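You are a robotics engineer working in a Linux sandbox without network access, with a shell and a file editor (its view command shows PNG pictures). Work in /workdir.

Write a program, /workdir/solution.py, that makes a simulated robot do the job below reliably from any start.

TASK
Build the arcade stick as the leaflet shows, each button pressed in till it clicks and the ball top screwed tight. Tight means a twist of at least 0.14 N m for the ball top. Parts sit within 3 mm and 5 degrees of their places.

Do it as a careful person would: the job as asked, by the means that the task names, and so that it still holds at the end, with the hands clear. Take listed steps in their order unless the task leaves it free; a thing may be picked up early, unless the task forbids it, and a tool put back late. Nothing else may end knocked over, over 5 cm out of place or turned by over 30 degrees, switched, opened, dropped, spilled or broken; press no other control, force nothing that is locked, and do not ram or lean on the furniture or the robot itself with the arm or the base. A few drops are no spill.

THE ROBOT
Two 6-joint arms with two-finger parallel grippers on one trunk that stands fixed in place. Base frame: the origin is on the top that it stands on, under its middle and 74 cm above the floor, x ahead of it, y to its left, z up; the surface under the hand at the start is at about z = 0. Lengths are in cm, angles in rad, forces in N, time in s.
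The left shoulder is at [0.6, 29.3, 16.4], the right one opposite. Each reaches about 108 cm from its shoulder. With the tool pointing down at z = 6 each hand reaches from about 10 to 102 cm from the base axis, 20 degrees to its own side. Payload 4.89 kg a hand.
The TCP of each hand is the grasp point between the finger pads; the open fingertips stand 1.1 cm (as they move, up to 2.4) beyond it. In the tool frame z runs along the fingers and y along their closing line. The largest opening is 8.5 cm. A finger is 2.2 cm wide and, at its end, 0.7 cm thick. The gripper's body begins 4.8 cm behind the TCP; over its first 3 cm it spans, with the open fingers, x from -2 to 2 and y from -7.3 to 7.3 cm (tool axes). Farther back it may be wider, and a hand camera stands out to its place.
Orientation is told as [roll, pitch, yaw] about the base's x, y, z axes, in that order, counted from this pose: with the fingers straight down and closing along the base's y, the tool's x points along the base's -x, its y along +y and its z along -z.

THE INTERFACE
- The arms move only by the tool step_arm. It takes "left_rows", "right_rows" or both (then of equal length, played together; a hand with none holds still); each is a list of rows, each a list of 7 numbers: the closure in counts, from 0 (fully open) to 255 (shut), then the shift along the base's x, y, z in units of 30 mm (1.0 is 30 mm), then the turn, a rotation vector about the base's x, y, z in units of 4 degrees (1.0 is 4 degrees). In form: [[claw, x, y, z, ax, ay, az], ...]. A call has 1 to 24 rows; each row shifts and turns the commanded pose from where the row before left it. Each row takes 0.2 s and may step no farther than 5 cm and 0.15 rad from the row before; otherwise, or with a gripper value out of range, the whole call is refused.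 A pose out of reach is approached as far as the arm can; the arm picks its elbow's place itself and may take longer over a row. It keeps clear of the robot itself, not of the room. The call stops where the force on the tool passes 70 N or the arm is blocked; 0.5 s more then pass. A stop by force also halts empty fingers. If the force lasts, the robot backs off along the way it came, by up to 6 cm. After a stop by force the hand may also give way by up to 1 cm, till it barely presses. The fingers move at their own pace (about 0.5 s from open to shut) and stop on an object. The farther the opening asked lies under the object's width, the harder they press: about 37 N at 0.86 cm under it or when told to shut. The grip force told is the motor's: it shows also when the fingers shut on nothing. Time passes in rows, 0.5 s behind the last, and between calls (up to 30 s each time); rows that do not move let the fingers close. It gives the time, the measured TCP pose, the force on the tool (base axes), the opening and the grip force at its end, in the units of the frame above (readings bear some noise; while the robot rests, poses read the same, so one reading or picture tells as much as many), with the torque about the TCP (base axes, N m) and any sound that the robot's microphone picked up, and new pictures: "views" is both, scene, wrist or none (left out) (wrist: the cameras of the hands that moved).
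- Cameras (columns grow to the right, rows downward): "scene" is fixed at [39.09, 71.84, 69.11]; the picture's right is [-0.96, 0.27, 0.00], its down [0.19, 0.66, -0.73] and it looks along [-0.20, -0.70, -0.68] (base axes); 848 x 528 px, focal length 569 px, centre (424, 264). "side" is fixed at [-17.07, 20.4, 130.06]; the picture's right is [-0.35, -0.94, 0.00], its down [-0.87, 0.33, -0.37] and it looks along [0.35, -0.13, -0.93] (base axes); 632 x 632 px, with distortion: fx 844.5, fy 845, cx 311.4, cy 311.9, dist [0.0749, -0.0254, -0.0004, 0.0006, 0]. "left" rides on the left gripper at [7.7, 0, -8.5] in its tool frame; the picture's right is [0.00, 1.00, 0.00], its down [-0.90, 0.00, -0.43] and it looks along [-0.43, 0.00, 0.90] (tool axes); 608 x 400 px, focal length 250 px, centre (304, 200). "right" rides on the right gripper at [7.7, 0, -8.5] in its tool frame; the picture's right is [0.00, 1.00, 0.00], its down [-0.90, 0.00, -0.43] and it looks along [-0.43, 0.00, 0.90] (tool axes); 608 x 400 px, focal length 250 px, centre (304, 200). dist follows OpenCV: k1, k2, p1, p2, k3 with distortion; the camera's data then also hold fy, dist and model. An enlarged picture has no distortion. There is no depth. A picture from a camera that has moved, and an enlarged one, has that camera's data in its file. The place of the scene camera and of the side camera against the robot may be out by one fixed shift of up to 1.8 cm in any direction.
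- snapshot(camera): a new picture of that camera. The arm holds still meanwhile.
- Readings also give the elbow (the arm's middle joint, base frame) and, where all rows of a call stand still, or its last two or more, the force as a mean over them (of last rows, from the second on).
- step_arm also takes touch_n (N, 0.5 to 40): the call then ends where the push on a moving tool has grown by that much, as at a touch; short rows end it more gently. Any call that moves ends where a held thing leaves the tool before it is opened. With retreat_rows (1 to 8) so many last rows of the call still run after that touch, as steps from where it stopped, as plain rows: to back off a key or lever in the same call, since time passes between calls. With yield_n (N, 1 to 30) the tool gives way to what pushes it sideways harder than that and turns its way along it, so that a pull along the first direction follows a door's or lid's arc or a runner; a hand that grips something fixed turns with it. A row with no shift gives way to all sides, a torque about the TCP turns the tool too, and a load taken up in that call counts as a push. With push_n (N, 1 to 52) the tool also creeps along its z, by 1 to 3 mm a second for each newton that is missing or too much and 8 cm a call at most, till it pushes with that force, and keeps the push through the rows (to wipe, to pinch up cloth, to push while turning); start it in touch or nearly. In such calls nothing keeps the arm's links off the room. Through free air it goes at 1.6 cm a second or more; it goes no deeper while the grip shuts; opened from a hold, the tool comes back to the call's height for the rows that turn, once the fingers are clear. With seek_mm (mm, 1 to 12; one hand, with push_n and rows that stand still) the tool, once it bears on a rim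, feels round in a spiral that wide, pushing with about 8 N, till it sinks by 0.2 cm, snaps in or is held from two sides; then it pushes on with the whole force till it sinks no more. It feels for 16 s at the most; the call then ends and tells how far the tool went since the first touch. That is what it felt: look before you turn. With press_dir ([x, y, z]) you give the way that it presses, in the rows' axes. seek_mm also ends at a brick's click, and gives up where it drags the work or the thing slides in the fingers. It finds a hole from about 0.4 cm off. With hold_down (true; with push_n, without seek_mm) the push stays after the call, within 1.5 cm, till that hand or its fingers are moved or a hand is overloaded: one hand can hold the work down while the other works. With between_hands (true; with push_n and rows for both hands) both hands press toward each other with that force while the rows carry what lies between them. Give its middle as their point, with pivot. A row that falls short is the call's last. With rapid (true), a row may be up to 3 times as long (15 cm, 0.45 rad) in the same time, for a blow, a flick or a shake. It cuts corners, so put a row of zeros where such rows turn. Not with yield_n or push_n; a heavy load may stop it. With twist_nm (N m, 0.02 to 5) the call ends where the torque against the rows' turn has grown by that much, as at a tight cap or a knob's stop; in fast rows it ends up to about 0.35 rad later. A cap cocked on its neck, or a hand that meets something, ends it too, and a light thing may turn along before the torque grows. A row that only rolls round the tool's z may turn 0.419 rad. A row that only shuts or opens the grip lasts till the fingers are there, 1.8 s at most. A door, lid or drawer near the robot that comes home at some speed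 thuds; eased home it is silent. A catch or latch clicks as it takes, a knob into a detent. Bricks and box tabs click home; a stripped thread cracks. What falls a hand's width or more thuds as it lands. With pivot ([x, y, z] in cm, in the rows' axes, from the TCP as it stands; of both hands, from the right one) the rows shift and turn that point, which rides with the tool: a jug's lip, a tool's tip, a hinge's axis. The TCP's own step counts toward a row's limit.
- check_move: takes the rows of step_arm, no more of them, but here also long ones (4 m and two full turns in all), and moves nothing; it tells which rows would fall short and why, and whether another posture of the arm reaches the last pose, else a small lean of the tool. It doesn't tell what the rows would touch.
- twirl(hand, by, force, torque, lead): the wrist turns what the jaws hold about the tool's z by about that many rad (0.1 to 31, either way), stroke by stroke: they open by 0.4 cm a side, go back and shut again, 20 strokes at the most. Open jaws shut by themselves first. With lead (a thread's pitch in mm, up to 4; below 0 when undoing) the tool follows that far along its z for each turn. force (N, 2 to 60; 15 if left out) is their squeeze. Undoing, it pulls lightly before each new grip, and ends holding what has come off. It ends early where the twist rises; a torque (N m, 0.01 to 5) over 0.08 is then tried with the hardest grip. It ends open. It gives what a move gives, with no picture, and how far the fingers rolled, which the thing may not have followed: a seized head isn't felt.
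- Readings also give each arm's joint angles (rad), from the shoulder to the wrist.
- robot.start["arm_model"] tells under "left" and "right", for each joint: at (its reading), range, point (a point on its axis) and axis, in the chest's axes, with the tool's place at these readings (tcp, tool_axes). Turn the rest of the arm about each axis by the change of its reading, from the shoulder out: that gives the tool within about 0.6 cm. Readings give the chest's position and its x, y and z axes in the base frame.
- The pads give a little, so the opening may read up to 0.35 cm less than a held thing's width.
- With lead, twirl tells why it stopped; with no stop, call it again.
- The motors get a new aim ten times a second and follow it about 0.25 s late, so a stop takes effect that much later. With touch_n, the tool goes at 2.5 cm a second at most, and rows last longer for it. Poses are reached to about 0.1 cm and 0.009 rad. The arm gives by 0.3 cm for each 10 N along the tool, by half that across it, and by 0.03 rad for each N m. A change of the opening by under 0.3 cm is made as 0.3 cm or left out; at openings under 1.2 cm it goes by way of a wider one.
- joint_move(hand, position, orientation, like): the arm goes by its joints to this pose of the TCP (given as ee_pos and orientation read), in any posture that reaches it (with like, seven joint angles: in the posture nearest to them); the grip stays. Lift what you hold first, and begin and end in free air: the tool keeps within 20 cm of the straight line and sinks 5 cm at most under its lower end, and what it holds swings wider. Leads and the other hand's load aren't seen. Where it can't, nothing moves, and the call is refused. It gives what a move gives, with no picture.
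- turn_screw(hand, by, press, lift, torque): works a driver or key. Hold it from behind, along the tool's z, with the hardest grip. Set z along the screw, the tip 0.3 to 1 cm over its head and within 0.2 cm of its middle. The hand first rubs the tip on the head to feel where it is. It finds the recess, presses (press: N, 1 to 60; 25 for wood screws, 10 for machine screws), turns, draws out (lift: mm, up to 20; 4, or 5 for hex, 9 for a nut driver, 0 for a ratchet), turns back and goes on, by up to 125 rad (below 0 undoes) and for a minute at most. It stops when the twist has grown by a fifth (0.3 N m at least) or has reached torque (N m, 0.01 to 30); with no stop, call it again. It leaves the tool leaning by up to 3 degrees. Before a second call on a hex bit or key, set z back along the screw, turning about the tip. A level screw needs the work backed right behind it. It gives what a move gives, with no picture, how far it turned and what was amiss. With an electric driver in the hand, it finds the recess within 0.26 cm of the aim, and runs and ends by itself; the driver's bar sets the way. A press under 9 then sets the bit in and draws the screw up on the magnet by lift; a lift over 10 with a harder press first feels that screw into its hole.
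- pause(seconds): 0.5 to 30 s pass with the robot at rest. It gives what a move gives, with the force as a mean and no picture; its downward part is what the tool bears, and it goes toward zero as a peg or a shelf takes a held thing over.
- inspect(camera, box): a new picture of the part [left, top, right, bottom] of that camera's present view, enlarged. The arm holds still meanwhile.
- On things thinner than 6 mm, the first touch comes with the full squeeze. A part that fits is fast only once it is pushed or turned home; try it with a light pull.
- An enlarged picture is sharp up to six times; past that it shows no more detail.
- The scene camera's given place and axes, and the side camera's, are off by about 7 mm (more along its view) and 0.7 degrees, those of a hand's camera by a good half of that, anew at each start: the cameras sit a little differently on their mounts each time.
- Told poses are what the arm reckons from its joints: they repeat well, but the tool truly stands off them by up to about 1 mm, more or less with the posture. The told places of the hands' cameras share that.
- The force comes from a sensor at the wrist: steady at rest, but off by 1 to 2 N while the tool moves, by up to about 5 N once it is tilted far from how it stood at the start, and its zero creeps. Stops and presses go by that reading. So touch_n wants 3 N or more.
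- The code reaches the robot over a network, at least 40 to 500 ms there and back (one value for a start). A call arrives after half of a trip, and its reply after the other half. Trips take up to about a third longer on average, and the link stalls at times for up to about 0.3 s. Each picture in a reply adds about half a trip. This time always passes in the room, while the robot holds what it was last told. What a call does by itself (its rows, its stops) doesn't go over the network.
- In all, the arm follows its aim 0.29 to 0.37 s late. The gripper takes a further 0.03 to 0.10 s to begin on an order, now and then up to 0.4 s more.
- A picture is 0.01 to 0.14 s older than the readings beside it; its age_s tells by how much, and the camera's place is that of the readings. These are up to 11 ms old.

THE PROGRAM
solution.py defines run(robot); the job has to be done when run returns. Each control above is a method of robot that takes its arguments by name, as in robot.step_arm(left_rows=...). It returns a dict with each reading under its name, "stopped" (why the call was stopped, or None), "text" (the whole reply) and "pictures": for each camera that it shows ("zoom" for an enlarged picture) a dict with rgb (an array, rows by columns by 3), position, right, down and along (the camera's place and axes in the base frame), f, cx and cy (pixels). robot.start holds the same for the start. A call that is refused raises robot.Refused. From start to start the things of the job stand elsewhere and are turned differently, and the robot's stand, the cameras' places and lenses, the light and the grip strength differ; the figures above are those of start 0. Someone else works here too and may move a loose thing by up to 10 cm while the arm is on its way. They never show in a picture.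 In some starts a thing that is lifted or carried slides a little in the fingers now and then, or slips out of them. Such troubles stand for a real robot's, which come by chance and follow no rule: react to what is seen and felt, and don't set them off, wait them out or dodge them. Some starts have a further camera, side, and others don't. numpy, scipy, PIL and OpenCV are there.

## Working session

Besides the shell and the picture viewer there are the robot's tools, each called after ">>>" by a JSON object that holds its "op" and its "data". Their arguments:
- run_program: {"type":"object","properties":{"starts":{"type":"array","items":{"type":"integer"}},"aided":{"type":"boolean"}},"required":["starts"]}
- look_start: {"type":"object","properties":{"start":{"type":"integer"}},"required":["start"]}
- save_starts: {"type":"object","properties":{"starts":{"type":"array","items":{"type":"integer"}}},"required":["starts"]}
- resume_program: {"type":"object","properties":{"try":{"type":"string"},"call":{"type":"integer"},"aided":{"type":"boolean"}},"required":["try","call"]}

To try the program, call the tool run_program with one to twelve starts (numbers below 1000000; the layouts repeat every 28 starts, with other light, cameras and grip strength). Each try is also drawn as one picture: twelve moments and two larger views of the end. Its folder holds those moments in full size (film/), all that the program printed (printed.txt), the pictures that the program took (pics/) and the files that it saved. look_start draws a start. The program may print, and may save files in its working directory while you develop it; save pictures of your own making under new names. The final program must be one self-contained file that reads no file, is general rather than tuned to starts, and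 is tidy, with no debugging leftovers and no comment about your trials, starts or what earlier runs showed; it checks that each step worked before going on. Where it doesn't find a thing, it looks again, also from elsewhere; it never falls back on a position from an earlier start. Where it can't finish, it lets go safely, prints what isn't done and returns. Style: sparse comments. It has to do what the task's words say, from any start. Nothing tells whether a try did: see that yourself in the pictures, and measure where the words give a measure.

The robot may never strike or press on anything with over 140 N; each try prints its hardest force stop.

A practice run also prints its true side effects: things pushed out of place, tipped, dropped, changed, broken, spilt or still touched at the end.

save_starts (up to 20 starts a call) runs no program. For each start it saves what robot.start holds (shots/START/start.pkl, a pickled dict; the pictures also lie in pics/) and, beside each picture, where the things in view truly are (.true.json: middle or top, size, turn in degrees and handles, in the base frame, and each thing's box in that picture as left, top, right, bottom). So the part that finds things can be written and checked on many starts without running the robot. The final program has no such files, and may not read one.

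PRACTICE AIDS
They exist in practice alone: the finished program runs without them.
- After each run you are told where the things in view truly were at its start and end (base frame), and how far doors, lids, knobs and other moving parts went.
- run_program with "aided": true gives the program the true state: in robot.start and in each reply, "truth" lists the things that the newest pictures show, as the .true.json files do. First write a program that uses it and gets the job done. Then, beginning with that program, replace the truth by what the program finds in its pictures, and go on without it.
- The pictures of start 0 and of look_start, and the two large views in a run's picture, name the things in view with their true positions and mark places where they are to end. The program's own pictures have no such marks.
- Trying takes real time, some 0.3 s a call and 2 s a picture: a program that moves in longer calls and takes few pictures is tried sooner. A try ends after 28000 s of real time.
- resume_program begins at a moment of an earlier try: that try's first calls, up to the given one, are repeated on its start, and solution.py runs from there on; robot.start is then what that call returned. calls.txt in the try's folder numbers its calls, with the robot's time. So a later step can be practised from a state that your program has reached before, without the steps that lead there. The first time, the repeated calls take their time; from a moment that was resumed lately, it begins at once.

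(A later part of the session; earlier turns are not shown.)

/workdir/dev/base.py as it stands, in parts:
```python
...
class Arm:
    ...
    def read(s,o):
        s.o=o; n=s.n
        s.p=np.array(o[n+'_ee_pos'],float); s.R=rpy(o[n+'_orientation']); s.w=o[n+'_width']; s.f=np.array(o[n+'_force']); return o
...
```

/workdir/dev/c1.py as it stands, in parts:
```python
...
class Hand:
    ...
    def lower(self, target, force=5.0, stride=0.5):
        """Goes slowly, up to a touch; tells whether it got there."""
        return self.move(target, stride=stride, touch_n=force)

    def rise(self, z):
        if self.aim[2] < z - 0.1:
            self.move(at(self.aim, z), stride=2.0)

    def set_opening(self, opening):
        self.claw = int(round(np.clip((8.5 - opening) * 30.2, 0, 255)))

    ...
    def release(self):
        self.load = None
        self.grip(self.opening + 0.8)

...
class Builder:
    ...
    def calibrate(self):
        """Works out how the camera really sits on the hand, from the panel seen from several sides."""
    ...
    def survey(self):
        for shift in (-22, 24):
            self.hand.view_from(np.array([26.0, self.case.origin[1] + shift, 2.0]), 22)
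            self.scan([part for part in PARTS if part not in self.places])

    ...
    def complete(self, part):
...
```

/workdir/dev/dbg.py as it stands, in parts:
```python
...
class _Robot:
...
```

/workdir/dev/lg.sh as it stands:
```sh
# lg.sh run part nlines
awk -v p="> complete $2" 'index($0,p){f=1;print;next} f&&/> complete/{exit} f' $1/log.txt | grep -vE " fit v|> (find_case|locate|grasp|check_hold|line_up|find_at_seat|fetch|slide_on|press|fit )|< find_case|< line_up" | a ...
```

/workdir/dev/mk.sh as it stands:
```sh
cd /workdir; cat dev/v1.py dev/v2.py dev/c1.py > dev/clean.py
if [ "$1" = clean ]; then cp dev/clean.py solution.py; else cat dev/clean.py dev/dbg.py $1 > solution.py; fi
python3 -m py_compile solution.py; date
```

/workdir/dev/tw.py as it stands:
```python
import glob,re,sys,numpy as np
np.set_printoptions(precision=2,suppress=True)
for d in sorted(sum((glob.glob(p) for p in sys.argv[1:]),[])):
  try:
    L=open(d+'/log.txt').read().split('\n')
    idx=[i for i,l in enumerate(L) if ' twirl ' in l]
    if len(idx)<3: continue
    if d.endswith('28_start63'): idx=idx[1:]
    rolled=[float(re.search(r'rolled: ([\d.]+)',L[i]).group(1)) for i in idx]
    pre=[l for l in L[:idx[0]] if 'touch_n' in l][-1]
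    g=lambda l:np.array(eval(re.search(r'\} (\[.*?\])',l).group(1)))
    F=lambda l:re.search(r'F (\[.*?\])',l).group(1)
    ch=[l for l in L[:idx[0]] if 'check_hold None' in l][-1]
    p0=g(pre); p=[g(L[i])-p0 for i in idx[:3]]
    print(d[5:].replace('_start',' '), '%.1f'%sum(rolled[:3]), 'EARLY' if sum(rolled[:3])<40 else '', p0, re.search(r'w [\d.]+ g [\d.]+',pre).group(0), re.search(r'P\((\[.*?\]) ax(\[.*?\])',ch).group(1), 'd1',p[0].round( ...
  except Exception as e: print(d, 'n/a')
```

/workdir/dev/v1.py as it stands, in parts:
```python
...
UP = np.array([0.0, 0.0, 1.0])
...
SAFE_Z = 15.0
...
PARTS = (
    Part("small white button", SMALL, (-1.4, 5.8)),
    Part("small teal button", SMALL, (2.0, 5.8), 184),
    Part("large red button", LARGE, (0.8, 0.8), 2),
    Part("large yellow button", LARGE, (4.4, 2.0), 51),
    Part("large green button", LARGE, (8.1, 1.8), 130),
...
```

View /workdir/view/m.png

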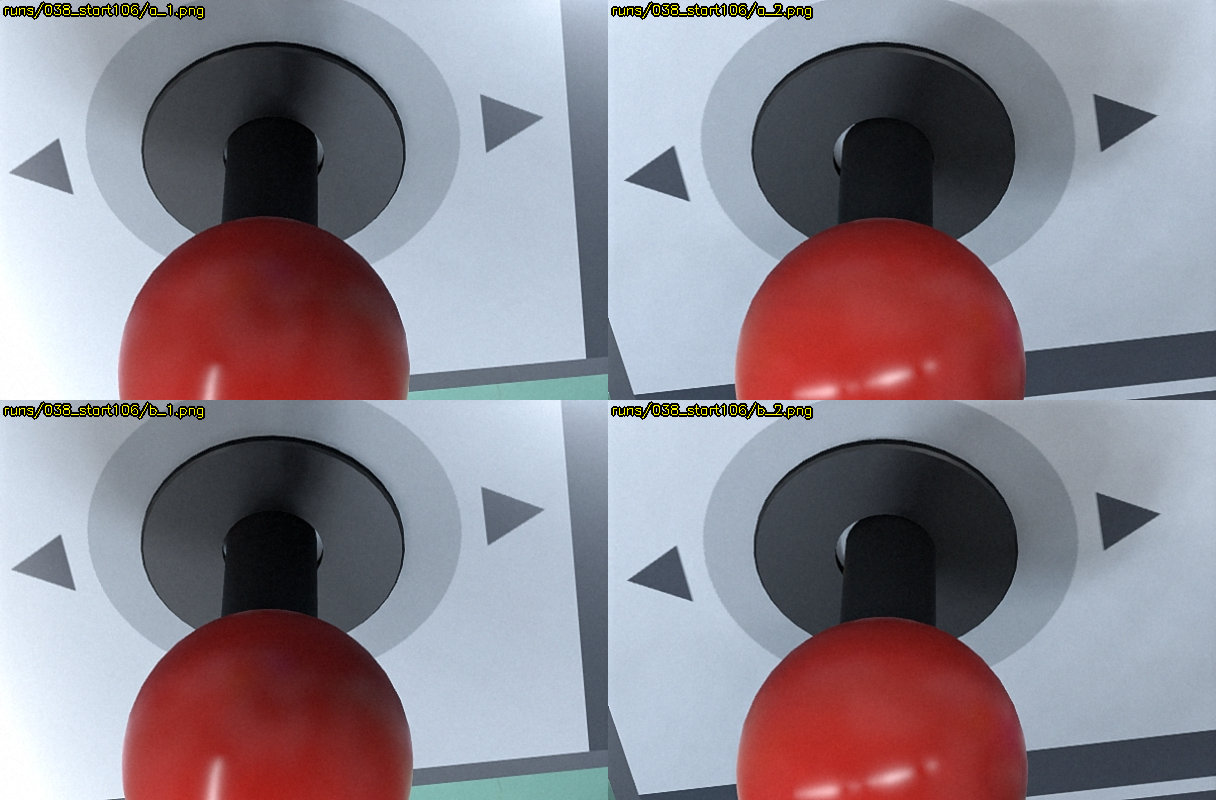

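```bash
cd /workdir && ls runs/030_start106 runs/030_start106/film; tail -45 runs/030_start106/calls.txt | cut -c1-220; python3 dev/tw.py 'runs/015*' 'runs/019*' 'runs/028*' 'runs/029*'
```

```text
runs/030_start106:
calls.txt
film
film.png
pics
printed.txt
solution.py

runs/030_start106/film:
00_0s.png
01_25s.png
02_48s.png
03_75s.png
04_99s.png
05_128s.png
06_154s.png
07_190s.png
08_237s.png
09_296s.png
10_370s.png
11_551s.png
286 340.2 s step_arm
287 340.3 s inspect
288 341.4 s step_arm
289 344.1 s step_arm
290 345.2 s step_arm
291 347.0 s step_arm
292 347.2 s check_move
293 349.2 s step_arm
294 349.3 s inspect
295 349.6 s inspect
296 350.7 s step_arm
297 351.6 s step_arm
298 356.9 s step_arm
299 358.3 s step_arm
300 359.8 s step_arm
301 359.9 s inspect
302 361.8 s step_arm
303 361.9 s snapshot
304 362.6 s inspect
305 363.0 s check_move
306 364.6 s step_arm
307 365.7 s step_arm
308 365.8 s inspect
309 366.9 s step_arm
310 369.7 s step_arm
311 371.2 s step_arm
312 372.9 s step_arm
313 373.1 s check_move
314 374.6 s step_arm
315 374.8 s inspect
316 375.1 s inspect
317 376.2 s step_arm
318 377.1 s step_arm
319 378.9 s step_arm
320 442.6 s twirl
321 506.3 s twirl
322 542.3 s twirl
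323 544.1 s step_arm
324 545.0 s step_arm
325 546.0 s step_arm
326 547.1 s step_arm
327 548.2 s step_arm
328 548.4 s inspect
329 548.7 s inspect
330 550.8 s step_arm
runs/015_start1 n/a
runs/015_start10 n/a
runs/015_start15 n/a
runs/015_start20 n/a
runs/015_start25 n/a
runs/015_start3 n/a
019 46 42.8  [16.5   1.88 11.16] w 3.36 g 22.2 [ 0.12 -0.04  2.8 ] d1 [-0.11 -0.03 -0.15] d3 [-0.1  -0.17 -0.56]
019 47 42.8  [16.52  2.14 11.23] w 3.45 g 21.5 [0.09 0.01 2.86] d1 [-0.03 -0.09 -0.21] d3 [-0.06 -0.13 -0.48]
019 48 42.8  [33.46  4.2  11.4 ] w 3.36 g 21.7 [-0.02 -0.03  3.09] d1 [ 0.01 -0.08 -0.28] d3 [ 0.   -0.2  -0.37]
019 49 44.9  [31.44 -4.95 11.25] w 3.35 g 26.5 [0.05 0.02 2.94] d1 [-0.12 -0.05 -0.03] d3 [-0.18 -0.18 -0.47]
019 53 42.8  [25.6  13.15 11.21] w 3.4 g 28.0 [ 0.09 -0.    2.87] d1 [-0.22  0.01 -0.26] d3 [-0.34  0.   -0.62]
019 54 43.0  [24.62  0.52 11.22] w 3.36 g 26.0 [ 0.03 -0.01  2.97] d1 [-0.04 -0.01 -0.3 ] d3 [-0.21  0.1  -0.54]
019 55 43.0  [26.77  3.63 11.25] w 3.36 g 22.7 [-0.   -0.01  2.94] d1 [-0.06 -0.03 -0.32] d3 [-0.19  0.01 -0.68]
019 57 42.8  [16.11  3.53 11.24] w 3.36 g 28.4 [0.09 0.07 2.89] d1 [-0.16 -0.1  -0.19] d3 [-0.3  -0.26 -0.53]
028 50 42.8  [25.7  16.05 11.18] w 3.35 g 29.5 [0.09 0.03 2.86] d1 [-0.28  0.01 -0.26] d3 [-0.39  0.02 -0.45]
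028 51 38.1 EARLY [17.3  12.39 11.23] w 3.35 g 33.5 [ 0.11 -0.    2.88] d1 [-0.25 -0.04 -0.24] d3 [-0.45 -0.06 -0.42]
028 52 43.6  [31.2  -1.1  11.17] w 3.43 g 30.8 [0.06 0.02 2.89] d1 [-0.1  -0.05 -0.15] d3 [-0.17  0.03 -0.57]
028 56 42.8  [26.57 14.68 11.29] w 3.35 g 30.3 [0.02 0.05 2.95] d1 [-0.08  0.01 -0.25] d3 [-0.19  0.   -0.6 ]
028 62 42.8  [27.22 15.73 11.27] w 3.35 g 22.4 [-0.01  0.08  2.93] d1 [ 0.04  0.03 -0.35] d3 [ 0.08  0.08 -0.76]
028 63 43.0  [30.97  8.33 11.33] w 3.38 g 26.2 [ 0.05 -0.04  2.98] d1 [-0.02 -0.09 -0.31] d3 [-0.01 -0.1  -0.69]
028 64 42.9  [22.33 -0.43 11.23] w 3.36 g 37.1 [ 0.06 -0.02  2.88] d1 [-0.16 -0.07 -0.3 ] d3 [-0.3  -0.11 -0.73]
028 65 42.8  [29.8  -2.25 11.31] w 3.36 g 28.4 [ 0.04 -0.03  2.95] d1 [-0.03  0.   -0.19] d3 [-0.11 -0.23 -0.33]
028 66 42.6  [ 16.77 -11.35  11.21] w 3.36 g 31.0 [0.1  0.05 2.86] d1 [-0.13 -0.22 -0.31] d3 [-0.13 -0.26 -0.71]
028 67 38.5 EARLY [23.98 14.06 11.33] w 3.36 g 22.1 [0.02 0.04 3.03] d1 [-0.08  0.04 -0.25] d3 [-0.08  0.   -0.65]
028 68 42.8  [30.8   1.9  11.13] w 3.41 g 27.8 [ 0.08 -0.02  2.76] d1 [-0.12 -0.06 -0.26] d3 [-0.12 -0.22 -0.57]
028 69 42.9  [19.36 -5.26 11.23] w 3.36 g 25.5 [ 0.05 -0.06  2.84] d1 [-0.07 -0.14 -0.29] d3 [-0.09 -0.13 -0.69]
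029 70 42.8  [30.59  0.38 11.15] w 3.36 g 23.4 [0.03 0.   2.81] d1 [-0.13  0.01 -0.26] d3 [-0.39 -0.12 -0.51]
029 71 44.9  [26.63 -1.84 11.23] w 3.45 g 20.1 [ 0.04 -0.03  2.9 ] d1 [-0.11 -0.01 -0.13] d3 [-0.33 -0.06 -0.5 ]
029 72 42.8  [30.54 -4.22 11.29] w 3.36 g 23.1 [0.11 0.05 2.98] d1 [-0.3  -0.06 -0.24] d3 [-0.42 -0.14 -0.59]
029 73 42.8  [18.81  0.53 11.29] w 3.4 g 33.1 [0.09 0.01 2.93] d1 [-0.13  0.01 -0.3 ] d3 [-0.17 -0.04 -0.66]
029 74 42.8  [16.47  1.83 11.27] w 3.35 g 26.5 [0.04 0.02 2.85] d1 [-0.04 -0.11 -0.18] d3 [-0.07 -0.19 -0.57]
029 75 38.7 EARLY [14.09  9.81 11.18] w 3.36 g 18.3 [0.09 0.02 2.81] d1 [-0.09 -0.12 -0.28] d3 [-0.15 -0.25 -0.59]
029 76 42.8  [33.47  4.1  11.24] w 3.36 g 29.5 [ 0.02 -0.05  2.89] d1 [-0.06 -0.01 -0.2 ] d3 [-0.06 -0.14 -0.57]
029 77 45.0  [31.46 -4.94 11.26] w 3.35 g 30.9 [0.07 0.01 2.97] d1 [-0.13 -0.08 -0.08] d3 [-0.1  -0.16 -0.22]
029 82 42.6  [24.71  0.51 11.19] w 3.36 g 26.5 [0.01 0.08 2.87] d1 [-0.21 -0.07 -0.26] d3 [-0.41 -0.04 -0.49]
029 83 42.6  [26.9   3.58 11.25] w 3.35 g 32.1 [0.05 0.08 2.94] d1 [-0.04 -0.02 -0.29] d3 [-0.32 -0.05 -0.65]
029 85 42.8  [15.96  3.6  11.32] w 3.35 g 25.2 [-0.   -0.08  2.88] d1 [-0.04 -0.07 -0.26] d3 [-0.13 -0.33 -0.58]
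029 86 42.8  [33.93 -2.3  10.93] w 3.35 g 36.6 [0.02 0.03 2.64] d1 [-0.21  0.   -0.35] d3 [-0.41 -0.11 -0.62]
```

```bash
cd /workdir && for r in 028_start51 028_start67 029_start75 015_start10 028_start62 030_start107; do echo == $r; grep -n -A8 twirl runs/$r/calls.txt | cut -d- -f2- | tr '\n' ';' | sed 's/step_arm/s/g' | cut -c1-420; echo; done; cat runs/030_start106/printed.txt; W=200 sh dev/lg.sh runs/028_start51 "shaft sleeve" 30;  W=200 sh dev/lg.sh runs/028_start51 "dust" 30; W=200 sh dev/lg.sh runs/029_start75 "ball" 40
```

```text
== 028_start51
310:310 445.4 s twirl;311:311 511.3 s twirl;312:312 548.1 s twirl;313 549.9 s s;314 550.9 s s;315 551.9 s s;316 553.1 s s;317 554.4 s s;318 554.6 s inspect;319 556.7 s s;

== 028_start67
330:330 512.7 s twirl;331:331 575.6 s twirl;332:332 612.2 s twirl;333 614.1 s s;334 615.2 s s;335 616.5 s s;336 618.0 s s;337 618.3 s inspect;338 620.4 s s;

== 029_start75
318:318 493.1 s twirl;319:319 558.6 s twirl;320:320 595.9 s twirl;321 597.9 s s;322 599.0 s s;323 600.0 s s;324 601.1 s s;325 602.2 s s;326 603.3 s s;327 604.3 s s;328 605.6 s s;-;341:341 646.9 s twirl;342 648.8 s s;343 649.8 s s;344 651.2 s s;345 652.7 s s;346 652.9 s inspect;347 653.4 s inspect;348 655.4 s s;

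== 015_start10
348:348 479.7 s twirl;349:349 545.4 s twirl;350:350 582.9 s twirl;351 584.1 s s;

== 028_start62
318:318 469.2 s twirl;319:319 532.6 s twirl;320:320 588.9 s twirl;321 590.7 s s;322 591.8 s s;323 593.0 s s;324 594.4 s s;325 594.6 s inspect;326 596.9 s s;

== 030_start107
309:309 499.5 s twirl;310:310 563.5 s twirl;311:311 622.9 s twirl;312 624.9 s s;313 626.1 s s;314 627.4 s s;315 629.0 s s;316 629.3 s inspect;317 629.8 s inspect;318 632.2 s s;

all parts are fitted and the ball top is tight
248 306 > complete shaft sleeve
251 309 < locate P([25.97 38.23 0.77] ax[0.0, -0.0, 1.0] yaw0.0) 
252 309 choose [25.97 38.23 4.4 ] rpy [0. 0. 0.] room 0.92 wrist z 29
257 317 {'touch_n': 5.0} [26.07, 38.25, 4.24] F [0.1, -0.4, 0.6] w 2.08 g 0.1 []
258 318 < grasp None P([0.08 0. 3.63] ax[-0.0, -0.002, -1.0] yaw179.9)
260 320 choose [17.36 12.46 9.23] rpy [0. 0. 0.] room 0.42 wrist z 33
263 323 < check_hold None P([-0.1 0.04 3.88] ax[-0.025, -0.009, -1.0] yaw179.9)
267 331 {'touch_n': 8.0} [17.15, 12.39, 9.45] F [-0.1, 0.2, 0.5] w 1.27 g 38.3 []
270 334 < find_at_seat P([17.15 12.36 5.35] ax[0.0, -0.0, 1.0] yaw0.0) 
270 334 < fit None 
270 334 > complete dust washer
273 336 < locate P([26.24 32.85 1.65] ax[-0.0, -0.0, 1.0] yaw-0.0) 
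274 336 choose [26.24 32.85 3.62] rpy [ 0. 0. -0.8] room 1.00 wrist z 28
279 344 {'touch_n': 5.0} [26.24, 32.86, 3.58] F [0.0, 0.2, 0.4] w 4.68 g 0.0 []
280 346 < grasp None P([-0.01 0. 1.93] ax[-0.0, -0.002, -1.0] yaw134.3)
282 347 choose [17.18 12.41 7.53] rpy [0. 0. 0.] room 0.08 wrist z 32
284 350 < check_hold None P([-0.07 0. 2.01] ax[-0.0, -0.009, -1.0] yaw134.3)
288 358 {'touch_n': 8.0} [17.18, 12.38, 7.5] F [0.0, -0.1, 0.7] w 3.8 g 38.2 []
291 361 < find_at_seat P([17.21 12.34 5.28] ax[0.0, -0.0, 1.0] yaw0.0) 
291 361 < fit None 
299 405 > complete ball top
302 408 < locate P([26.75 27.61 0.47] ax[0.0, 0.0, 1.0] yaw-0.0) 
303 408 choose [26.75 27.61 3.48] rpy [ 0. 0. -0.8] room 0.64 wrist z 28
308 417 {'touch_n': 5.0} [26.78, 27.54, 3.53] F [-0.4, 0.4, 0.6] w 4.28 g 0.1 []
309 419 < grasp None P([ 0.04 -0. 2.95] ax[-0.002, 0.0, -1.0] yaw134.2)
311 421 choose [14.09 9.84 10.55] rpy [0. 0. 0.] room 1.52 wrist z 35
313 423 < check_hold None P([0.09 0.02 2.81] ax[0.004, 0.001, -1.0] yaw134.2)
317 429 {'touch_n': 5.0} [14.09, 9.81, 11.18] F [-0.9, 0.4, 1.2] w 3.36 g 18.3 ['touch']
317 429 > screw ball top
318 493 twirl {'hand': 'right', 'by': 31, 'force': 15, 'torque': 0.3, 'lead': 1.0} [14.0, 9.69, 10.9] F [-1.1, 0.1, 0.7] w 5.04 g 0.1 ['fingers rolled: 17.104', 'strokes: 6']
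319 559 twirl {'hand': 'right', 'by': 31, 'force': 15, 'torque': 0.3, 'lead': 1.0} [13.98, 9.57, 10.64] F [-0.3, 0.5, 0.6] w 5.04 g 0.1 ['fingers rolled: 15.708', 'strokes: 6']
320 596 twirl {'hand': 'right', 'by': 31, 'force': 15, 'torque': 0.3, 'lead': 1.0} [13.94, 9.56, 10.59] F [-0.8, 0.8, 0.5] w 4.92 g 0.0 ['fingers rolled: 5.847', 'strokes: 4', 'stopped: the twist at t
329 607 SETBACK the ball top did not come tight
333 613 < find_at_seat P([13.96 9.61 7.7 ] ax[-0.0, -0.0, 1.0] yaw0.0) 
334 613 choose [13.96 9.61 10.71] rpy [0. 0. 0.] room 1.54 wrist z 35
339 619 {'touch_n': 5.0} [13.93, 9.54, 10.73] F [-0.2, 0.8, 1.1] w 4.44 g 0.1 []
340 621 < grasp None P([-0.03 0. 3.01] ax[0.003, -0.0, -1.0] yaw-179.9)
340 621 > screw ball top
341 647 twirl {'hand': 'right', 'by': 31, 'force': 15, 'torque': 0.3, 'lead': 1.0} [13.97, 9.54, 10.66] F [-1.0, 0.0, 0.2] w 5.12 g 0.0 ['fingers rolled: 3.613', 'strokes: 3', 'stopped: the twist at t
346 653 < screw None twist 0.39
347 653 < find_at_seat P([13.98 9.55 7.66] ax[-0.0, -0.0, 1.0] yaw0.0) 
347 653 < fit None 
347 653 > clear
```

```bash
cd /workdir && cat > dev/probe.py <<'E'
import numpy as np, json, cv2
def run(robot):
    S={"r":robot.start,"n":0}
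    P0=np.array(robot.start["right_ee_pos"]); Y0=robot.start["right_orientation"][2]
    def truth(full=False):
        T={t["name"]:t for t in robot.snapshot(camera="right").get("truth") or []}
        if full: return [T.get(n) for n in ("ball top","shaft sleeve","dust washer")]
        return [(n[:4], T[n]["centre"], T[n]["yaw"], T[n]["tilt"]) for n in ("ball top","shaft sleeve","dust washer","arcade stick case") if n in T]
    def mv(claw, shift=(0,0,0), deg=0, n=None, **k):
        n=n or int(max(abs(deg)/7, np.linalg.norm(shift)/0.7))+1
        for i in range(0,n,24):
            S["r"]=robot.step_arm(right_rows=[[claw,*[s/3/n for s in shift],0,0,deg/4/n]]*min(24,n-i), **k)
        return S["r"]
    def goto(claw,p,yaw):
        for i in range(2): mv(claw, p-np.array(S["r"]["right_ee_pos"]), np.degrees((yaw-S["r"]["right_orientation"][2]+np.pi)%(2*np.pi)-np.pi))
    def gate(tag):
        mv(255); mv(255,deg=4); out=[]; done=0
        for i in range(6):
            r=mv(255,deg=-4); done+=4; out.append(r["right_torque"][2])
            if out[-1]>0.3: break
        mv(255,deg=done-4); mv(110)
        print(tag,"gate",out,truth()); return max(out)<0.3
    print(truth(True))
    if gate("0"): return
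    # wide fingers on the panel beside the washer
    goto(60,np.array([*P0[:2],7.6]),Y0); r=mv(60,(0,0,-1.2),n=8,touch_n=8); print("panel",r["right_force"],r["right_ee_pos"]); goto(110,P0+[0,0,0],Y0)
    if gate("1"): return
    # closed above the washer, no touch
    goto(110,np.array([*P0[:2],8.0]),Y0); r=mv(175); print("near",r["right_force"],r["right_width"],r["right_ee_pos"]); mv(110); goto(110,P0,Y0)
    if gate("2"): return
    goto(110,np.array([*P0[:2],8.0]),Y0); mv(165); r=mv(165,(0,0,-0.6),n=6,touch_n=5); print("down",r["right_force"],r["right_width"],r["right_ee_pos"]); mv(165,(0,0,0.4)); mv(110); goto(110,P0,Y0)
    if gate("3"): return
    goto(110,np.array([*P0[:2],7.55]),Y0); r=mv(175); print("P2",r["right_force"],r["right_width"],r["right_ee_pos"]); mv(110); goto(110,P0,Y0)
    if gate("4"): return
    goto(110,np.array([*P0[:2],7.55]),Y0); r=mv(175); r=mv(175,(0.15,0,0)); print("P3",r["right_force"],r["right_width"]); mv(175,(-0.15,0,0)); mv(110); goto(110,P0,Y0)
    gate("5")
E
cp dev/probe.py solution.py
```

```text
(no output)
```

>>> {"op": "resume_program", "data": {"try": "runs/028_start51", "call": 312, "aided": true}}

```text
start 51: the program ran to its end; ended at 633 s after 72 calls; force stops 0; side effects: none; picture: runs/039_start51/film.png
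truly, at the start (base frame, cm): arcade stick case middle [22.9, 7.1, 4.3], turned -47.0 degrees; shaft sleeve middle [25.9, 38.3, 1.6], turned -88.0 degrees; dust washer middle [26.1, 32.9, 1.7], turned -88.0 degrees; large red button middle [30.6, -19.0, 1.9], turned -90.0 degrees; large yellow button middle [30.6, -24.6, 1.9], turned -90.0 degrees; large green button middle [24.8, -13.4, 1.9], turned -90.0 degrees; large blue button middle [24.8, -24.6, 1.9], turned -90.0 degrees; large orange button middle [23.3, -19.6, 1.9], turned -69.0 degrees; large purple button middle [30.6, -13.4, 1.9], turned -90.0 degrees; small white button middle [32.2, 30.3, 1.9], turned -88.0 degrees; small teal button middle [32.6, 38.5, 1.9], turned 88.0 degrees; ball top middle [26.3, 27.7, 2.3], turned -88.0 degrees; arcade stick leaflet middle [50.0, 12.1, 13.3], turned -89.0 degrees; game board middle [58.0, 23.0, 58.6], turned -90.0 degrees; button tray middle [28.0, -19.0, 1.5], turned -90.0 degrees; lever tray middle [29.1, 33.2, 1.5], turned -88.0 degrees
truly, at the end (base frame, cm): arcade stick case middle [22.7, 7.1, 4.3], turned -46.0 degrees; shaft sleeve middle [16.9, 12.3, 6.4], turned -88.0 degrees; dust washer middle [16.9, 12.2, 5.3], turned -43.0 degrees; large red button middle [23.9, 7.1, 4.6], turned -55.0 degrees; large yellow button middle [27.2, 5.3, 4.6], turned -90.0 degrees; large green button middle [29.7, 2.5, 4.6], turned -89.0 degrees; large blue button middle [20.8, 4.7, 4.6], turned -67.0 degrees; large orange button middle [24.1, 2.9, 4.6], turned -68.0 degrees; large purple button middle [26.6, 0.1, 4.6], turned -90.0 degrees; small white button middle [26.0, 12.1, 4.6], turned -87.0 degrees; small teal button middle [28.3, 9.7, 4.6], turned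 88.0 degrees; ball top middle [16.9, 12.3, 9.3], turned -110.0 degrees; lever tray middle [29.1, 33.1, 1.5], turned -88.0 degrees; arcade stick leaflet middle [50.0, 12.1, 13.3], turned -89.0 degrees; button tray middle [28.0, -19.0, 1.5], turned -90.0 degrees
[{'name': 'ball top', 'centre': [16.9, 12.3, 9.3], 'size': [3.4, 3.4, 3.3], 'yaw': -115.0, 'tilt': 0, 'foot_top_z': [7.7, 11.0]}, {'name': 'shaft sleeve', 'centre': [17.0, 12.3, 6.4], 'size': [1.3, 1.3, 2.4], 'yaw': -87.0, 'tilt': 0, 'foot_top_z': [5.2, 7.6]}, {'name': 'dust washer', 'centre': [17.0, 12.3, 5.3], 'size': [3.8, 3.8, 0.2], 'yaw': -42.0, 'tilt': 0, 'foot_top_z': [5.2, 5.4]}]
0 gate [0.04, 0.02, 0.63] [('ball', [16.9, 12.3, 9.3], -113.0, 0), ('shaf', [17.0, 12.3, 6.4], -87.0, 0), ('dust', [17.0, 12.3, 5.3], -42.0, 0), ('arca', [22.8, 7.1, 4.3], -46.0, 0)]
panel [1.2, -0.7, 3.0] [16.9, 12.33, 7.04]
1 gate [0.05, 0.02, 0.28, 0.85] [('ball', [16.9, 12.3, 9.3], -109.0, 0), ('shaf', [16.9, 12.3, 6.4], -87.0, 0), ('dust', [17.0, 12.3, 5.3], -42.0, 0), ('arca', [22.8, 7.1, 4.3], -46.0, 0)]
near [2.5, -4.5, 0.8] 3.6 [16.89, 12.25, 7.83]
2 gate [0.03, 0.04, 0.04, 0.59] [('ball', [16.9, 12.3, 9.3], -109.0, 0), ('shaf', [16.9, 12.3, 6.4], -87.0, 0), ('dust', [17.0, 12.3, 5.3], -42.0, 0), ('arca', [22.8, 7.1, 4.3], -46.0, 0)]
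down [0.6, -0.6, 1.4] 3.48 [16.84, 12.23, 7.86]
3 gate [0.07, 0.04, 0.06, 0.7] [('ball', [16.9, 12.3, 9.3], -109.0, 0), ('shaf', [16.9, 12.3, 6.4], -87.0, 0), ('dust', [16.9, 12.3, 5.3], -42.0, 0), ('arca', [22.7, 7.1, 4.3], -46.0, 0)]
P2 [-1.2, -4.5, 3.9] 3.28 [16.79, 12.26, 7.72]
4 gate [0.04, 0.05, 0.04, 0.03, 0.04, 0.03] [('ball', [16.9, 12.3, 9.3], -110.0, 0), ('shaf', [16.9, 12.3, 6.4], -88.0, 0), ('dust', [16.9, 12.2, 5.3], -43.0, 0), ('arca', [22.7, 7.1, 4.3], -46.0, 0)]
```

```bash
cd /workdir && python3 - <<'E'
s=open('dev/probe.py').read()
head=s[:s.index("    print(truth(True))")]
open('dev/probe_head.py','w').write(head)
open('solution.py','w').write(head+'''    gate("0")
    goto(110,np.array([*P0[:2],7.55]),Y0); r=mv(175); print("P2",r["right_force"],r["right_width"],r["right_ee_pos"]); mv(110); goto(110,P0,Y0)
    gate("1")
    for d in ((0.25,0),(-0.25,0),(0,0.25),(0,-0.25),(0.18,0.18),(-0.18,-0.18)):
        c=np.array(S["r"]["right_ee_pos"])
        goto(110,np.array([*c[:2],7.55]),Y0); r=mv(165); r=mv(165,(*d,0)); print("P3",d,r["right_force"],r["right_width"]); mv(165,(0,0,0.4)); mv(110); goto(110,P0,Y0)
        gate("n")
''')
E
```

```text
(no output)
```

>>> {"op": "resume_program", "data": {"try": "runs/028_start51", "call": 312, "aided": true}}

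```text
start 51: the program ran to its end; ended at 708 s after 139 calls; force stops 0; side effects: none; picture: runs/040_start51/film.png
truly, at the start (base frame, cm): arcade stick case middle [22.9, 7.1, 4.3], turned -47.0 degrees; shaft sleeve middle [25.9, 38.3, 1.6], turned -88.0 degrees; dust washer middle [26.1, 32.9, 1.7], turned -88.0 degrees; large red button middle [30.6, -19.0, 1.9], turned -90.0 degrees; large yellow button middle [30.6, -24.6, 1.9], turned -90.0 degrees; large green button middle [24.8, -13.4, 1.9], turned -90.0 degrees; large blue button middle [24.8, -24.6, 1.9], turned -90.0 degrees; large orange button middle [23.3, -19.6, 1.9], turned -69.0 degrees; large purple button middle [30.6, -13.4, 1.9], turned -90.0 degrees; small white button middle [32.2, 30.3, 1.9], turned -88.0 degrees; small teal button middle [32.6, 38.5, 1.9], turned 88.0 degrees; ball top middle [26.3, 27.7, 2.3], turned -88.0 degrees; arcade stick leaflet middle [50.0, 12.1, 13.3], turned -89.0 degrees; game board middle [58.0, 23.0, 58.6], turned -90.0 degrees; button tray middle [28.0, -19.0, 1.5], turned -90.0 degrees; lever tray middle [29.1, 33.2, 1.5], turned -88.0 degrees
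truly, at the end (base frame, cm): arcade stick case middle [22.6, 7.1, 4.3], turned -46.0 degrees; shaft sleeve middle [16.7, 12.3, 6.4], turned -91.0 degrees; dust washer middle [16.7, 12.2, 5.3], turned -46.0 degrees; large red button middle [23.7, 7.1, 4.6], turned -55.0 degrees; large yellow button middle [27.1, 5.3, 4.6], turned -90.0 degrees; large green button middle [29.5, 2.5, 4.6], turned -89.0 degrees; large blue button middle [20.6, 4.6, 4.6], turned -67.0 degrees; large orange button middle [24.0, 2.9, 4.6], turned -67.0 degrees; large purple button middle [26.4, 0.1, 4.6], turned -89.0 degrees; small white button middle [25.8, 12.1, 4.6], turned -87.0 degrees; small teal button middle [28.1, 9.7, 4.6], turned 88.0 degrees; ball top middle [16.7, 12.3, 9.3], turned -111.0 degrees; lever tray middle [29.1, 33.1, 1.5], turned -88.0 degrees; arcade stick leaflet middle [50.0, 12.1, 13.3], turned -89.0 degrees; button tray middle [28.0, -19.0, 1.5], turned -90.0 degrees
0 gate [0.04, 0.03, 0.62] [('ball', [16.9, 12.3, 9.3], -113.0, 0), ('shaf', [16.9, 12.3, 6.4], -87.0, 0), ('dust', [17.0, 12.3, 5.3], -42.0, 0), ('arca', [22.8, 7.1, 4.3], -46.0, 0)]
P2 [-0.2, -2.9, 5.5] 3.28 [16.92, 12.28, 7.7]
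1 gate [0.0, 0.04, 0.02, 0.01, 0.05, 0.02] [('ball', [16.9, 12.3, 9.3], -113.0, 0), ('shaf', [16.9, 12.3, 6.4], -88.0, 0), ('dust', [16.9, 12.3, 5.3], -43.0, 0), ('arca', [22.7, 7.1, 4.3], -46.0, 0)]
P3 (0.25, 0) [-4.6, -5.1, 5.7] 3.24
n gate [0.05, 0.05, 0.07, 0.04, 0.05, 0.03] [('ball', [16.9, 12.3, 9.3], -112.0, 0), ('shaf', [16.9, 12.4, 6.4], -89.0, 0), ('dust', [16.9, 12.3, 5.3], -44.0, 0), ('arca', [22.7, 7.1, 4.3], -46.0, 0)]
P3 (-0.25, 0) [7.4, -2.3, 4.4] 3.28
n gate [0.04, 0.05, 0.05, 0.06, 0.05, 0.07] [('ball', [16.9, 12.3, 9.3], -112.0, 0), ('shaf', [16.9, 12.3, 6.4], -86.0, 0), ('dust', [16.9, 12.2, 5.3], -42.0, 0), ('arca', [22.7, 7.1, 4.3], -46.0, 0)]
P3 (0, 0.25) [1.3, -10.4, 6.5] 3.31
n gate [0.06, 0.06, 0.03, 0.04, 0.03, 0.05] [('ball', [16.8, 12.3, 9.3], -111.0, 0), ('shaf', [16.9, 12.2, 6.4], -88.0, 0), ('dust', [16.9, 12.3, 5.3], -42.0, 0), ('arca', [22.7, 7.1, 4.3], -46.0, 0)]
P3 (0, -0.25) [-0.1, 6.1, 3.9] 3.24
n gate [0.05, 0.06, 0.07, 0.06, 0.08, 0.07] [('ball', [16.8, 12.3, 9.3], -111.0, 0), ('shaf', [16.9, 12.2, 6.4], -88.0, 0), ('dust', [16.9, 12.2, 5.3], -43.0, 0), ('arca', [22.7, 7.1, 4.3], -46.0, 0)]
P3 (0.18, 0.18) [-2.4, -9.8, 7.4] 3.28
n gate [0.06, 0.06, 0.05, 0.07, 0.05, 0.06] [('ball', [16.8, 12.3, 9.3], -111.0, 0), ('shaf', [16.8, 12.4, 6.4], -90.0, 0), ('dust', [16.8, 12.2, 5.3], -45.0, 0), ('arca', [22.6, 7.1, 4.3], -46.0, 0)]
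P3 (-0.18, -0.18) [5.6, 2.6, 3.7] 3.24
n gate [0.04, 0.06, 0.07, 0.04, 0.04, 0.06] [('ball', [16.7, 12.3, 9.3], -111.0, 0), ('shaf', [16.7, 12.3, 6.4], -91.0, 0), ('dust', [16.7, 12.2, 5.3], -46.0, 0), ('arca', [22.6, 7.1, 4.3], -46.0, 0)]
```

```bash
cd /workdir && cat dev/x1.py | head -40; cat dev/mkdrop.sh; ls shots | tr '\n' ' '; for r in 028_start51 028_start67 029_start75; do W=150 sh dev/lg.sh runs/$r "shaft sleeve" 30 | grep -E "check_hold|8.0|find_at|choose" ; done; sed -n 255,275p runs/030_start106/calls.txt; for d in runs/028* runs/029*; do echo -n "${d#runs/} "; W=150 sh dev/lg.sh $d "shaft sleeve" 30 | grep -E "check_hold|8.0" | sed 's/.*None//; s/.*8.0}//' | tr '\n' ' ' | cut -c1-170; echo; done
```

```text
def run(robot):
    b=Builder(robot)
    h=b.hands[1]; o=b.hands[0]
    b.park(o)
    h.set_opening(4)
    for park in ((14,26,62),(8,24,62),(3,24,62),(8,25,76)):
        h.go([32,-15,36],np.eye(3))
        ok=o.move(park,yawed(-0.6))
        print(park,ok,o.position,o.reply['left_joint angles'],o.reply['left_elbow'])
        h.go([30,25,20],np.eye(3))
        for x in (18,20,22):
          s=''
          for y in (30,38,44):
            for yaw in (-2.1,-1.57,-1.0,0,1.0,1.57,2.1,2.6):
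                def row(a,la,c,lc):
                    return [h.claw]+((np.array(c)-a)/3).tolist()+(Rotation.from_matrix(lc@la.T).as_rotvec()/np.radians(4)).tolist()
                p0=np.array([30,y,14.]); p1=np.array([x,y,14.]); p2=at(p1,3.9); L=yawed(yaw)
                r=robot.check_move(**{h.side+'_rows':[row(h.aim,h.lean,p0,L),row(p0,L,p1,L),row(p1,L,p2,L)]})
                ok='every row is in reach' in str(r)
                s+='o' if ok else 'x'
            s+=' '
          print(x,s)
cd /workdir; python3 - "$1" <<'P'
import sys
open('/tmp/drop.py','w').write(open('dev/drop.py').read().replace('%PLAN%',sys.argv[1]).replace('%SEED%','1'))
P
sh dev/mk.sh /tmp/drop.py
0 1 10 11 12 13 14 15 16 17 18 19 2 20 21 22 23 24 25 26 27 3 4 5 6 7 8 9 252 309 choose [25.97 38.23 4.4 ] rpy [0. 0. 0.] room 0.92 wrist z 29
258 318 < grasp None P([0.08 0. 3.63] ax[-0.0, -0.002, -1.0] yaw179.9)
260 320 choose [17.36 12.46 9.23] rpy [0. 0. 0.] room 0.42 wrist z 33
263 323 < check_hold None P([-0.1 0.04 3.88] ax[-0.025, -0.009, -1.0] yaw179.9)
267 331 {'touch_n': 8.0} [17.15, 12.39, 9.45] F [-0.1, 0.2, 0.5] w 1.27 g 38.3 []
270 334 < find_at_seat P([17.15 12.36 5.35] ax[0.0, -0.0, 1.0] yaw0.0) 
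262 352 choose [25.12 40.79 4.1 ] rpy [0. 0. 0.] room 3.29 wrist z 28
270 365 choose [23.97 14.1 9.28] rpy [0. 0. 0.] room 0.42 wrist z 33
272 368 < check_hold None P([-0.04 0.1 3.84] ax[-0.024, -0.001, -1.0] yaw-179.9)
276 377 {'touch_n': 8.0} [23.94, 14.05, 9.3] F [0.2, -0.1, 0.4] w 1.24 g 25.1 []
279 380 < find_at_seat P([23.91 14.06 5.31] ax[0.0, 0.0, 1.0] yaw-0.0) 
253 341 choose [26.19 40.56 4.28] rpy [0. 0. 0.] room 3.05 wrist z 28
261 352 choose [14. 9.92 9.28] rpy [0. 0. 0.] room 0.42 wrist z 33
263 355 < check_hold None P([-0.14 0.06 3.91] ax[-0.02, -0.01, -1.0] yaw179.7)
267 364 {'touch_n': 8.0} [13.9, 9.8, 9.44] F [-0.4, 0.9, 0.6] w 1.24 g 21.4 []
270 367 < find_at_seat P([13.96 9.85 5.32] ax[0.0, -0.0, 1.0] yaw0.0) 
255 308.6 s step_arm
256 308.7 s snapshot
257 309.4 s inspect
258 309.9 s check_move
259 310.0 s check_move
260 310.2 s check_move
261 310.3 s check_move
262 310.4 s check_move
263 312.0 s step_arm
264 313.2 s step_arm
265 313.3 s inspect
266 314.4 s step_arm
267 316.8 s step_arm
268 318.0 s step_arm
269 319.7 s step_arm
270 319.9 s check_move
271 320.9 s step_arm
272 323.1 s step_arm
273 323.3 s inspect
274 323.6 s inspect
275 324.6 s step_arm
028_start50  P([-0.15 0.06 3.89] ax[-0.021, 0.0, -1.0] yaw-157.2)  [25.44, 16.07, 9.59] F [-0.2, 0.2, 0.3] w 1.19 g 34.1 [] 

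028_start51  P([0.08 0. 3.63] ax[-0.0, -0.002, -1.0] yaw179.9)  P([-0.1 0.04 3.88] ax[-0.025, -0.009, -1.0] yaw179.9)  [17.15, 12.39, 9.45] F [-0.1, 0.2, 0.5] w 1.27 g 38.3 [] 

028_start52  P([-0.18 0. 3.94] ax[-0.025, 0.009, -1.0] yaw179.8)  [31.0, -1.05, 9.67] F [-0.6, -0.1, 0.6] w 1.27 g 33.8 [] 

028_start56  P([-0.1 0.07 3.82] ax[-0.021, 0.001, -1.0] yaw-179.9)  [26.42, 14.62, 9.34] F [0.1, 0.5, -0.3] w 1.29 g 34.7 [] 

028_start62  P([-0.14 0.1 3.87] ax[-0.023, -0.002, -1.0] yaw179.8)  [27.14, 15.8, 9.44] F [1.2, -0.5, 0.4] w 1.27 g 25.8 [] 

028_start63  P([-0.05 -0.08 3.75] ax[-0.008, 0.005, -1.0] yaw-179.8)  [30.91, 8.35, 9.31] F [-0.7, -0.8, 0.0] w 1.3 g 31.1 [] 

028_start64 267 365 < locate P([26.23 37.78 0.68] ax[0.0, -0.0, 1.0] yaw0.0)   P([-0.13 -0.07 3.81] ax[-0.02, 0.003, -1.0] yaw-179.9)  [22.18, -0.41, 9.33] F [-0.3, -1.0, 0.6] w 1.25

028_start65  P([-0.17 -0.05 3.92] ax[-0.024, -0.004, -1.0] yaw179.9)  [29.6, -2.24, 9.39] F [0.1, 0.3, 0.1] w 1.24 g 32.8 [] 

028_start66  P([-0.1 0.08 3.77] ax[-0.015, -0.008, -1.0] yaw179.8)  [16.61, -11.3, 9.46] F [0.4, 0.1, -0.1] w 1.22 g 35.9 [] 

028_start67  P([-0.04 0.1 3.84] ax[-0.024, -0.001, -1.0] yaw-179.9)  [23.94, 14.05, 9.3] F [0.2, -0.1, 0.4] w 1.24 g 25.1 [] 

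028_start68  P([-0.1 0. 3.88] ax[-0.025, -0.005, -1.0] yaw-145.7)  [30.58, 1.92, 9.4] F [-0.2, -0.6, 0.4] w 1.27 g 30.6 [] 

028_start69  P([-0.06 -0.14 3.73] ax[-0.011, -0.003, -1.0] yaw179.9)  [19.29, -5.22, 9.25] F [0.5, 0.0, 0.6] w 1.2 g 29.8 [] 

029_start70  P([-0.08 0.06 3.85] ax[-0.029, -0.017, -0.999] yaw-179.9)  [30.46, 0.36, 9.36] F [-0.1, 0.4, 0.7] w 1.28 g 28.5 [] 

029_start71  P([-0.22 -0.01 3.92] ax[-0.029, 0.003, -1.0] yaw-179.8)  [26.36, -1.86, 9.41] F [0.0, -0.4, 0.9] w 1.29 g 21.9 [] 

029_start72 271 332 < locate P([29.66 38.01 0.28] ax[0.0, 0.0, 1.0] yaw-0.0)  272 332 choose [29.66 38.01 3.91] rpy [0. 0. 0.] room 5.02 wrist z 28 277 340 {'touch_n': 5.0} [29.64, 3

029_start73 258 294 choose [18.68 0.6 9.22] rpy [0. 0. 0.] room 0.42 wrist z 33  P([-0.11 0.02 3.87] ax[-0.017, -0.009, -1.0] yaw179.8)  [18.65, 0.56, 9.37] F [0.0, -0.2, 0.6] w 1.29

029_start74  P([-0.13 0.01 3.76] ax[-0.019, -0.006, -1.0] yaw180.0)  [16.31, 1.86, 9.25] F [0.0, 0.0, -0.7] w 1.27 g 27.8 [] 

029_start75  P([-0.14 0.06 3.91] ax[-0.02, -0.01, -1.0] yaw179.7)  [13.9, 9.8, 9.44] F [-0.4, 0.9, 0.6] w 1.24 g 21.4 [] 

029_start76  P([-0.15 -0.06 3.89] ax[-0.02, 0.006, -1.0] yaw-145.7)  [33.24, 4.13, 9.58] F [0.1, 0.1, 0.8] w 1.29 g 33.9 [] 

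029_start77  P([-0.12 0.02 3.84] ax[-0.019, 0.014, -1.0] yaw179.9)  [31.3, -4.89, 9.36] F [0.0, 0.3, 0.2] w 1.27 g 36.1 [] 

029_start82  P([-0.07 0.1 3.7 ] ax[-0.021, -0.001, -1.0] yaw179.8)  [24.59, 0.46, 9.25] F [0.5, -0.9, 0.0] w 1.28 g 31.1 [] 352 387 < find_at_seat P([24.58 0.49 5.32] ax[0.0, 0.0, 1.

029_start83 292 337 < locate P([22.77 28.08 0.79] ax[0.0, 0.0, 1.0] yaw0.0)  293 337 choose [22.77 28.08 4.42] rpy [0. 0. 0.] room 0.95 wrist z 29 298 346 {'touch_n': 5.0} [22.76, 28

029_start85  P([-0.16 0. 3.8 ] ax[-0.02, -0.006, -1.0] yaw-157.3)  [15.74, 3.55, 9.53] F [-0.1, 0.6, 0.1] w 1.27 g 28.7 [] 

029_start86  P([-0.13 0.03 3.8 ] ax[-0.006, -0.015, -1.0] yaw179.8)  [33.78, -2.22, 9.51] F [0.0, 0.0, 0.7] w 1.27 g 39.9 [] 
```

```bash
cd /workdir && sed -n 275,282p runs/030_start106/calls.txt; cat > dev/exp.py <<'E'


def run(robot):
    robot = _Robot(robot)
    start = dict(robot.start)
    print([k for k in start if k in ("arm_model", "pictures")], list(start.get("pictures", {})))
    start["pictures"] = {s: robot.snapshot(camera=s)["pictures"][s] for s in ("left", "right")}
    start.setdefault("arm_model", {"left": {"point": [[0.6, 29.3, 0]]}, "right": {"point": [[0.6, -29.3, 0]]}})
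    robot.start = start
    b = Builder(robot)
    h = b.hand = b.hands[0]
    h.set_opening(0.17)
    if PRESS:
        print(h.lower(h.aim - 1.5 * UP, 8.0, 0.15), h.position)
    h.release()
    h.rise(SAFE_Z)
    b.done = list(PARTS[:9])
    b.calibrate()
    b.survey()
    for part in (PARTS[9:] if WITH_WASHER else PARTS[10:]):
        b.complete(part)
    print([l[-150:] for l in open("log.txt") if " twirl " in l][2:])
E
mkexp() { (echo; echo "PRESS, WITH_WASHER = $1, $2"; cat dev/exp.py) > /tmp/e.py; sh dev/mk.sh /tmp/e.py; }; mkexp False False; echo 'cd /workdir; (echo; echo "PRESS, WITH_WASHER = $1, $2"; cat dev/exp.py) > /tmp/e.py; sh dev/mk.sh /tmp/e.py' > dev/mkexp.sh
```

```text
275 324.6 s step_arm
276 325.6 s step_arm
277 330.9 s step_arm
278 332.1 s step_arm
279 333.4 s step_arm
280 333.5 s inspect
281 335.8 s step_arm
282 336.0 s snapshot
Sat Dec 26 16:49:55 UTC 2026
```

>>> {"op": "resume_program", "data": {"try": "runs/028_start51", "call": 267}}

```text
start 51: the program ran to its end; ended at 563 s after 65 calls; force stops 0; side effects: none; picture: runs/041_start51/film.png
truly, at the start (base frame, cm): arcade stick case middle [22.9, 7.1, 4.3], turned -47.0 degrees; shaft sleeve middle [25.9, 38.3, 1.6], turned -88.0 degrees; dust washer middle [26.1, 32.9, 1.7], turned -88.0 degrees; large red button middle [30.6, -19.0, 1.9], turned -90.0 degrees; large yellow button middle [30.6, -24.6, 1.9], turned -90.0 degrees; large green button middle [24.8, -13.4, 1.9], turned -90.0 degrees; large blue button middle [24.8, -24.6, 1.9], turned -90.0 degrees; large orange button middle [23.3, -19.6, 1.9], turned -69.0 degrees; large purple button middle [30.6, -13.4, 1.9], turned -90.0 degrees; small white button middle [32.2, 30.3, 1.9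], turned -88.0 degrees; small teal button middle [32.6, 38.5, 1.9], turned 88.0 degrees; ball top middle [26.3, 27.7, 2.3], turned -88.0 degrees; arcade stick leaflet middle [50.0, 12.1, 13.3], turned -89.0 degrees; game board middle [58.0, 23.0, 58.6], turned -90.0 degrees; button tray middle [28.0, -19.0, 1.5], turned -90.0 degrees; lever tray middle [29.1, 33.2, 1.5], turned -88.0 degrees
truly, at the end (base frame, cm): arcade stick case middle [22.8, 7.1, 4.3], turned -46.0 degrees; shaft sleeve middle [17.0, 12.3, 6.4], turned -87.0 degrees; dust washer middle [26.1, 32.9, 1.7], turned -88.0 degrees; large red button middle [23.9, 7.1, 4.6], turned -55.0 degrees; large yellow button middle [27.3, 5.3, 4.6], turned -90.0 degrees; large green button middle [29.7, 2.5, 4.6], turned -90.0 degrees; large blue button middle [20.8, 4.7, 4.6], turned -67.0 degrees; large orange button middle [24.2, 2.9, 4.6], turned -68.0 degrees; large purple button middle [26.6, 0.1, 4.6], turned -90.0 degrees; small white button middle [26.0, 12.1, 4.6], turned -87.0 degrees; small teal button middle [28.4, 9.7, 4.6], turned 88.0 degrees; ball top middle [17.0, 12.3, 9.4], turned -48.0 degrees; lever tray middle [29.1, 33.2, 1.5], turned -88.0 degrees; arcade stick leaflet middle [50.0, 12.1, 13.3], turned -89.0 degrees; button tray middle [28.0, -19.0, 1.5], turned -90.0 degrees
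['pictures', 'arm_model'] []
["2.35, 10.76] F [-0.1, -0.1, 0.3] w 5.04 g 0.0 ['fingers rolled: 5.114', 'strokes: 4', 'stopped: the twist at the wrist rose to the torque asked for']\n"]
```

```bash
cd /workdir && sh dev/mkexp.sh True False
```

```text
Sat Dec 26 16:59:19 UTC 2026
```

>>> {"op": "resume_program", "data": {"try": "runs/028_start51", "call": 267}}

```text
start 51: the program ran to its end; ended at 562 s after 65 calls; force stops 0; side effects: none; picture: runs/042_start51/film.png
truly, at the start (base frame, cm): arcade stick case middle [22.9, 7.1, 4.3], turned -47.0 degrees; shaft sleeve middle [25.9, 38.3, 1.6], turned -88.0 degrees; dust washer middle [26.1, 32.9, 1.7], turned -88.0 degrees; large red button middle [30.6, -19.0, 1.9], turned -90.0 degrees; large yellow button middle [30.6, -24.6, 1.9], turned -90.0 degrees; large green button middle [24.8, -13.4, 1.9], turned -90.0 degrees; large blue button middle [24.8, -24.6, 1.9], turned -90.0 degrees; large orange button middle [23.3, -19.6, 1.9], turned -69.0 degrees; large purple button middle [30.6, -13.4, 1.9], turned -90.0 degrees; small white button middle [32.2, 30.3, 1.9], turned -88.0 degrees; small teal button middle [32.6, 38.5, 1.9], turned 88.0 degrees; ball top middle [26.3, 27.7, 2.3], turned -88.0 degrees; arcade stick leaflet middle [50.0, 12.1, 13.3], turned -89.0 degrees; game board middle [58.0, 23.0, 58.6], turned -90.0 degrees; button tray middle [28.0, -19.0, 1.5], turned -90.0 degrees; lever tray middle [29.1, 33.2, 1.5], turned -88.0 degrees
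truly, at the end (base frame, cm): arcade stick case middle [22.8, 7.1, 4.3], turned -46.0 degrees; shaft sleeve middle [16.9, 12.3, 6.4], turned -88.0 degrees; dust washer middle [26.1, 32.9, 1.7], turned -88.0 degrees; large red button middle [23.9, 7.1, 4.6], turned -55.0 degrees; large yellow button middle [27.3, 5.3, 4.6], turned -90.0 degrees; large green button middle [29.7, 2.5, 4.6], turned -89.0 degrees; large blue button middle [20.8, 4.7, 4.6], turned -67.0 degrees; large orange button middle [24.2, 2.9, 4.6], turned -68.0 degrees; large purple button middle [26.6, 0.1, 4.6], turned -90.0 degrees; small white button middle [26.0, 12.1, 4.6], turned -87.0 degrees; small teal button middle [28.3, 9.7, 4.6], turned 88.0 degrees; ball top middle [16.9, 12.3, 9.3], turned -75.0 degrees; lever tray middle [29.1, 33.2, 1.5], turned -88.0 degrees; arcade stick leaflet middle [50.0, 12.1, 13.3], turned -89.0 degrees; button tray middle [28.0, -19.0, 1.5], turned -90.0 degrees
['pictures', 'arm_model'] []
False [17.18 12.39  8.99]
["12.29, 10.78] F [0.2, -0.1, 0.0] w 5.04 g 0.0 ['fingers rolled: 5.445', 'strokes: 4', 'stopped: the twist at the wrist rose to the torque asked for']\n"]
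```

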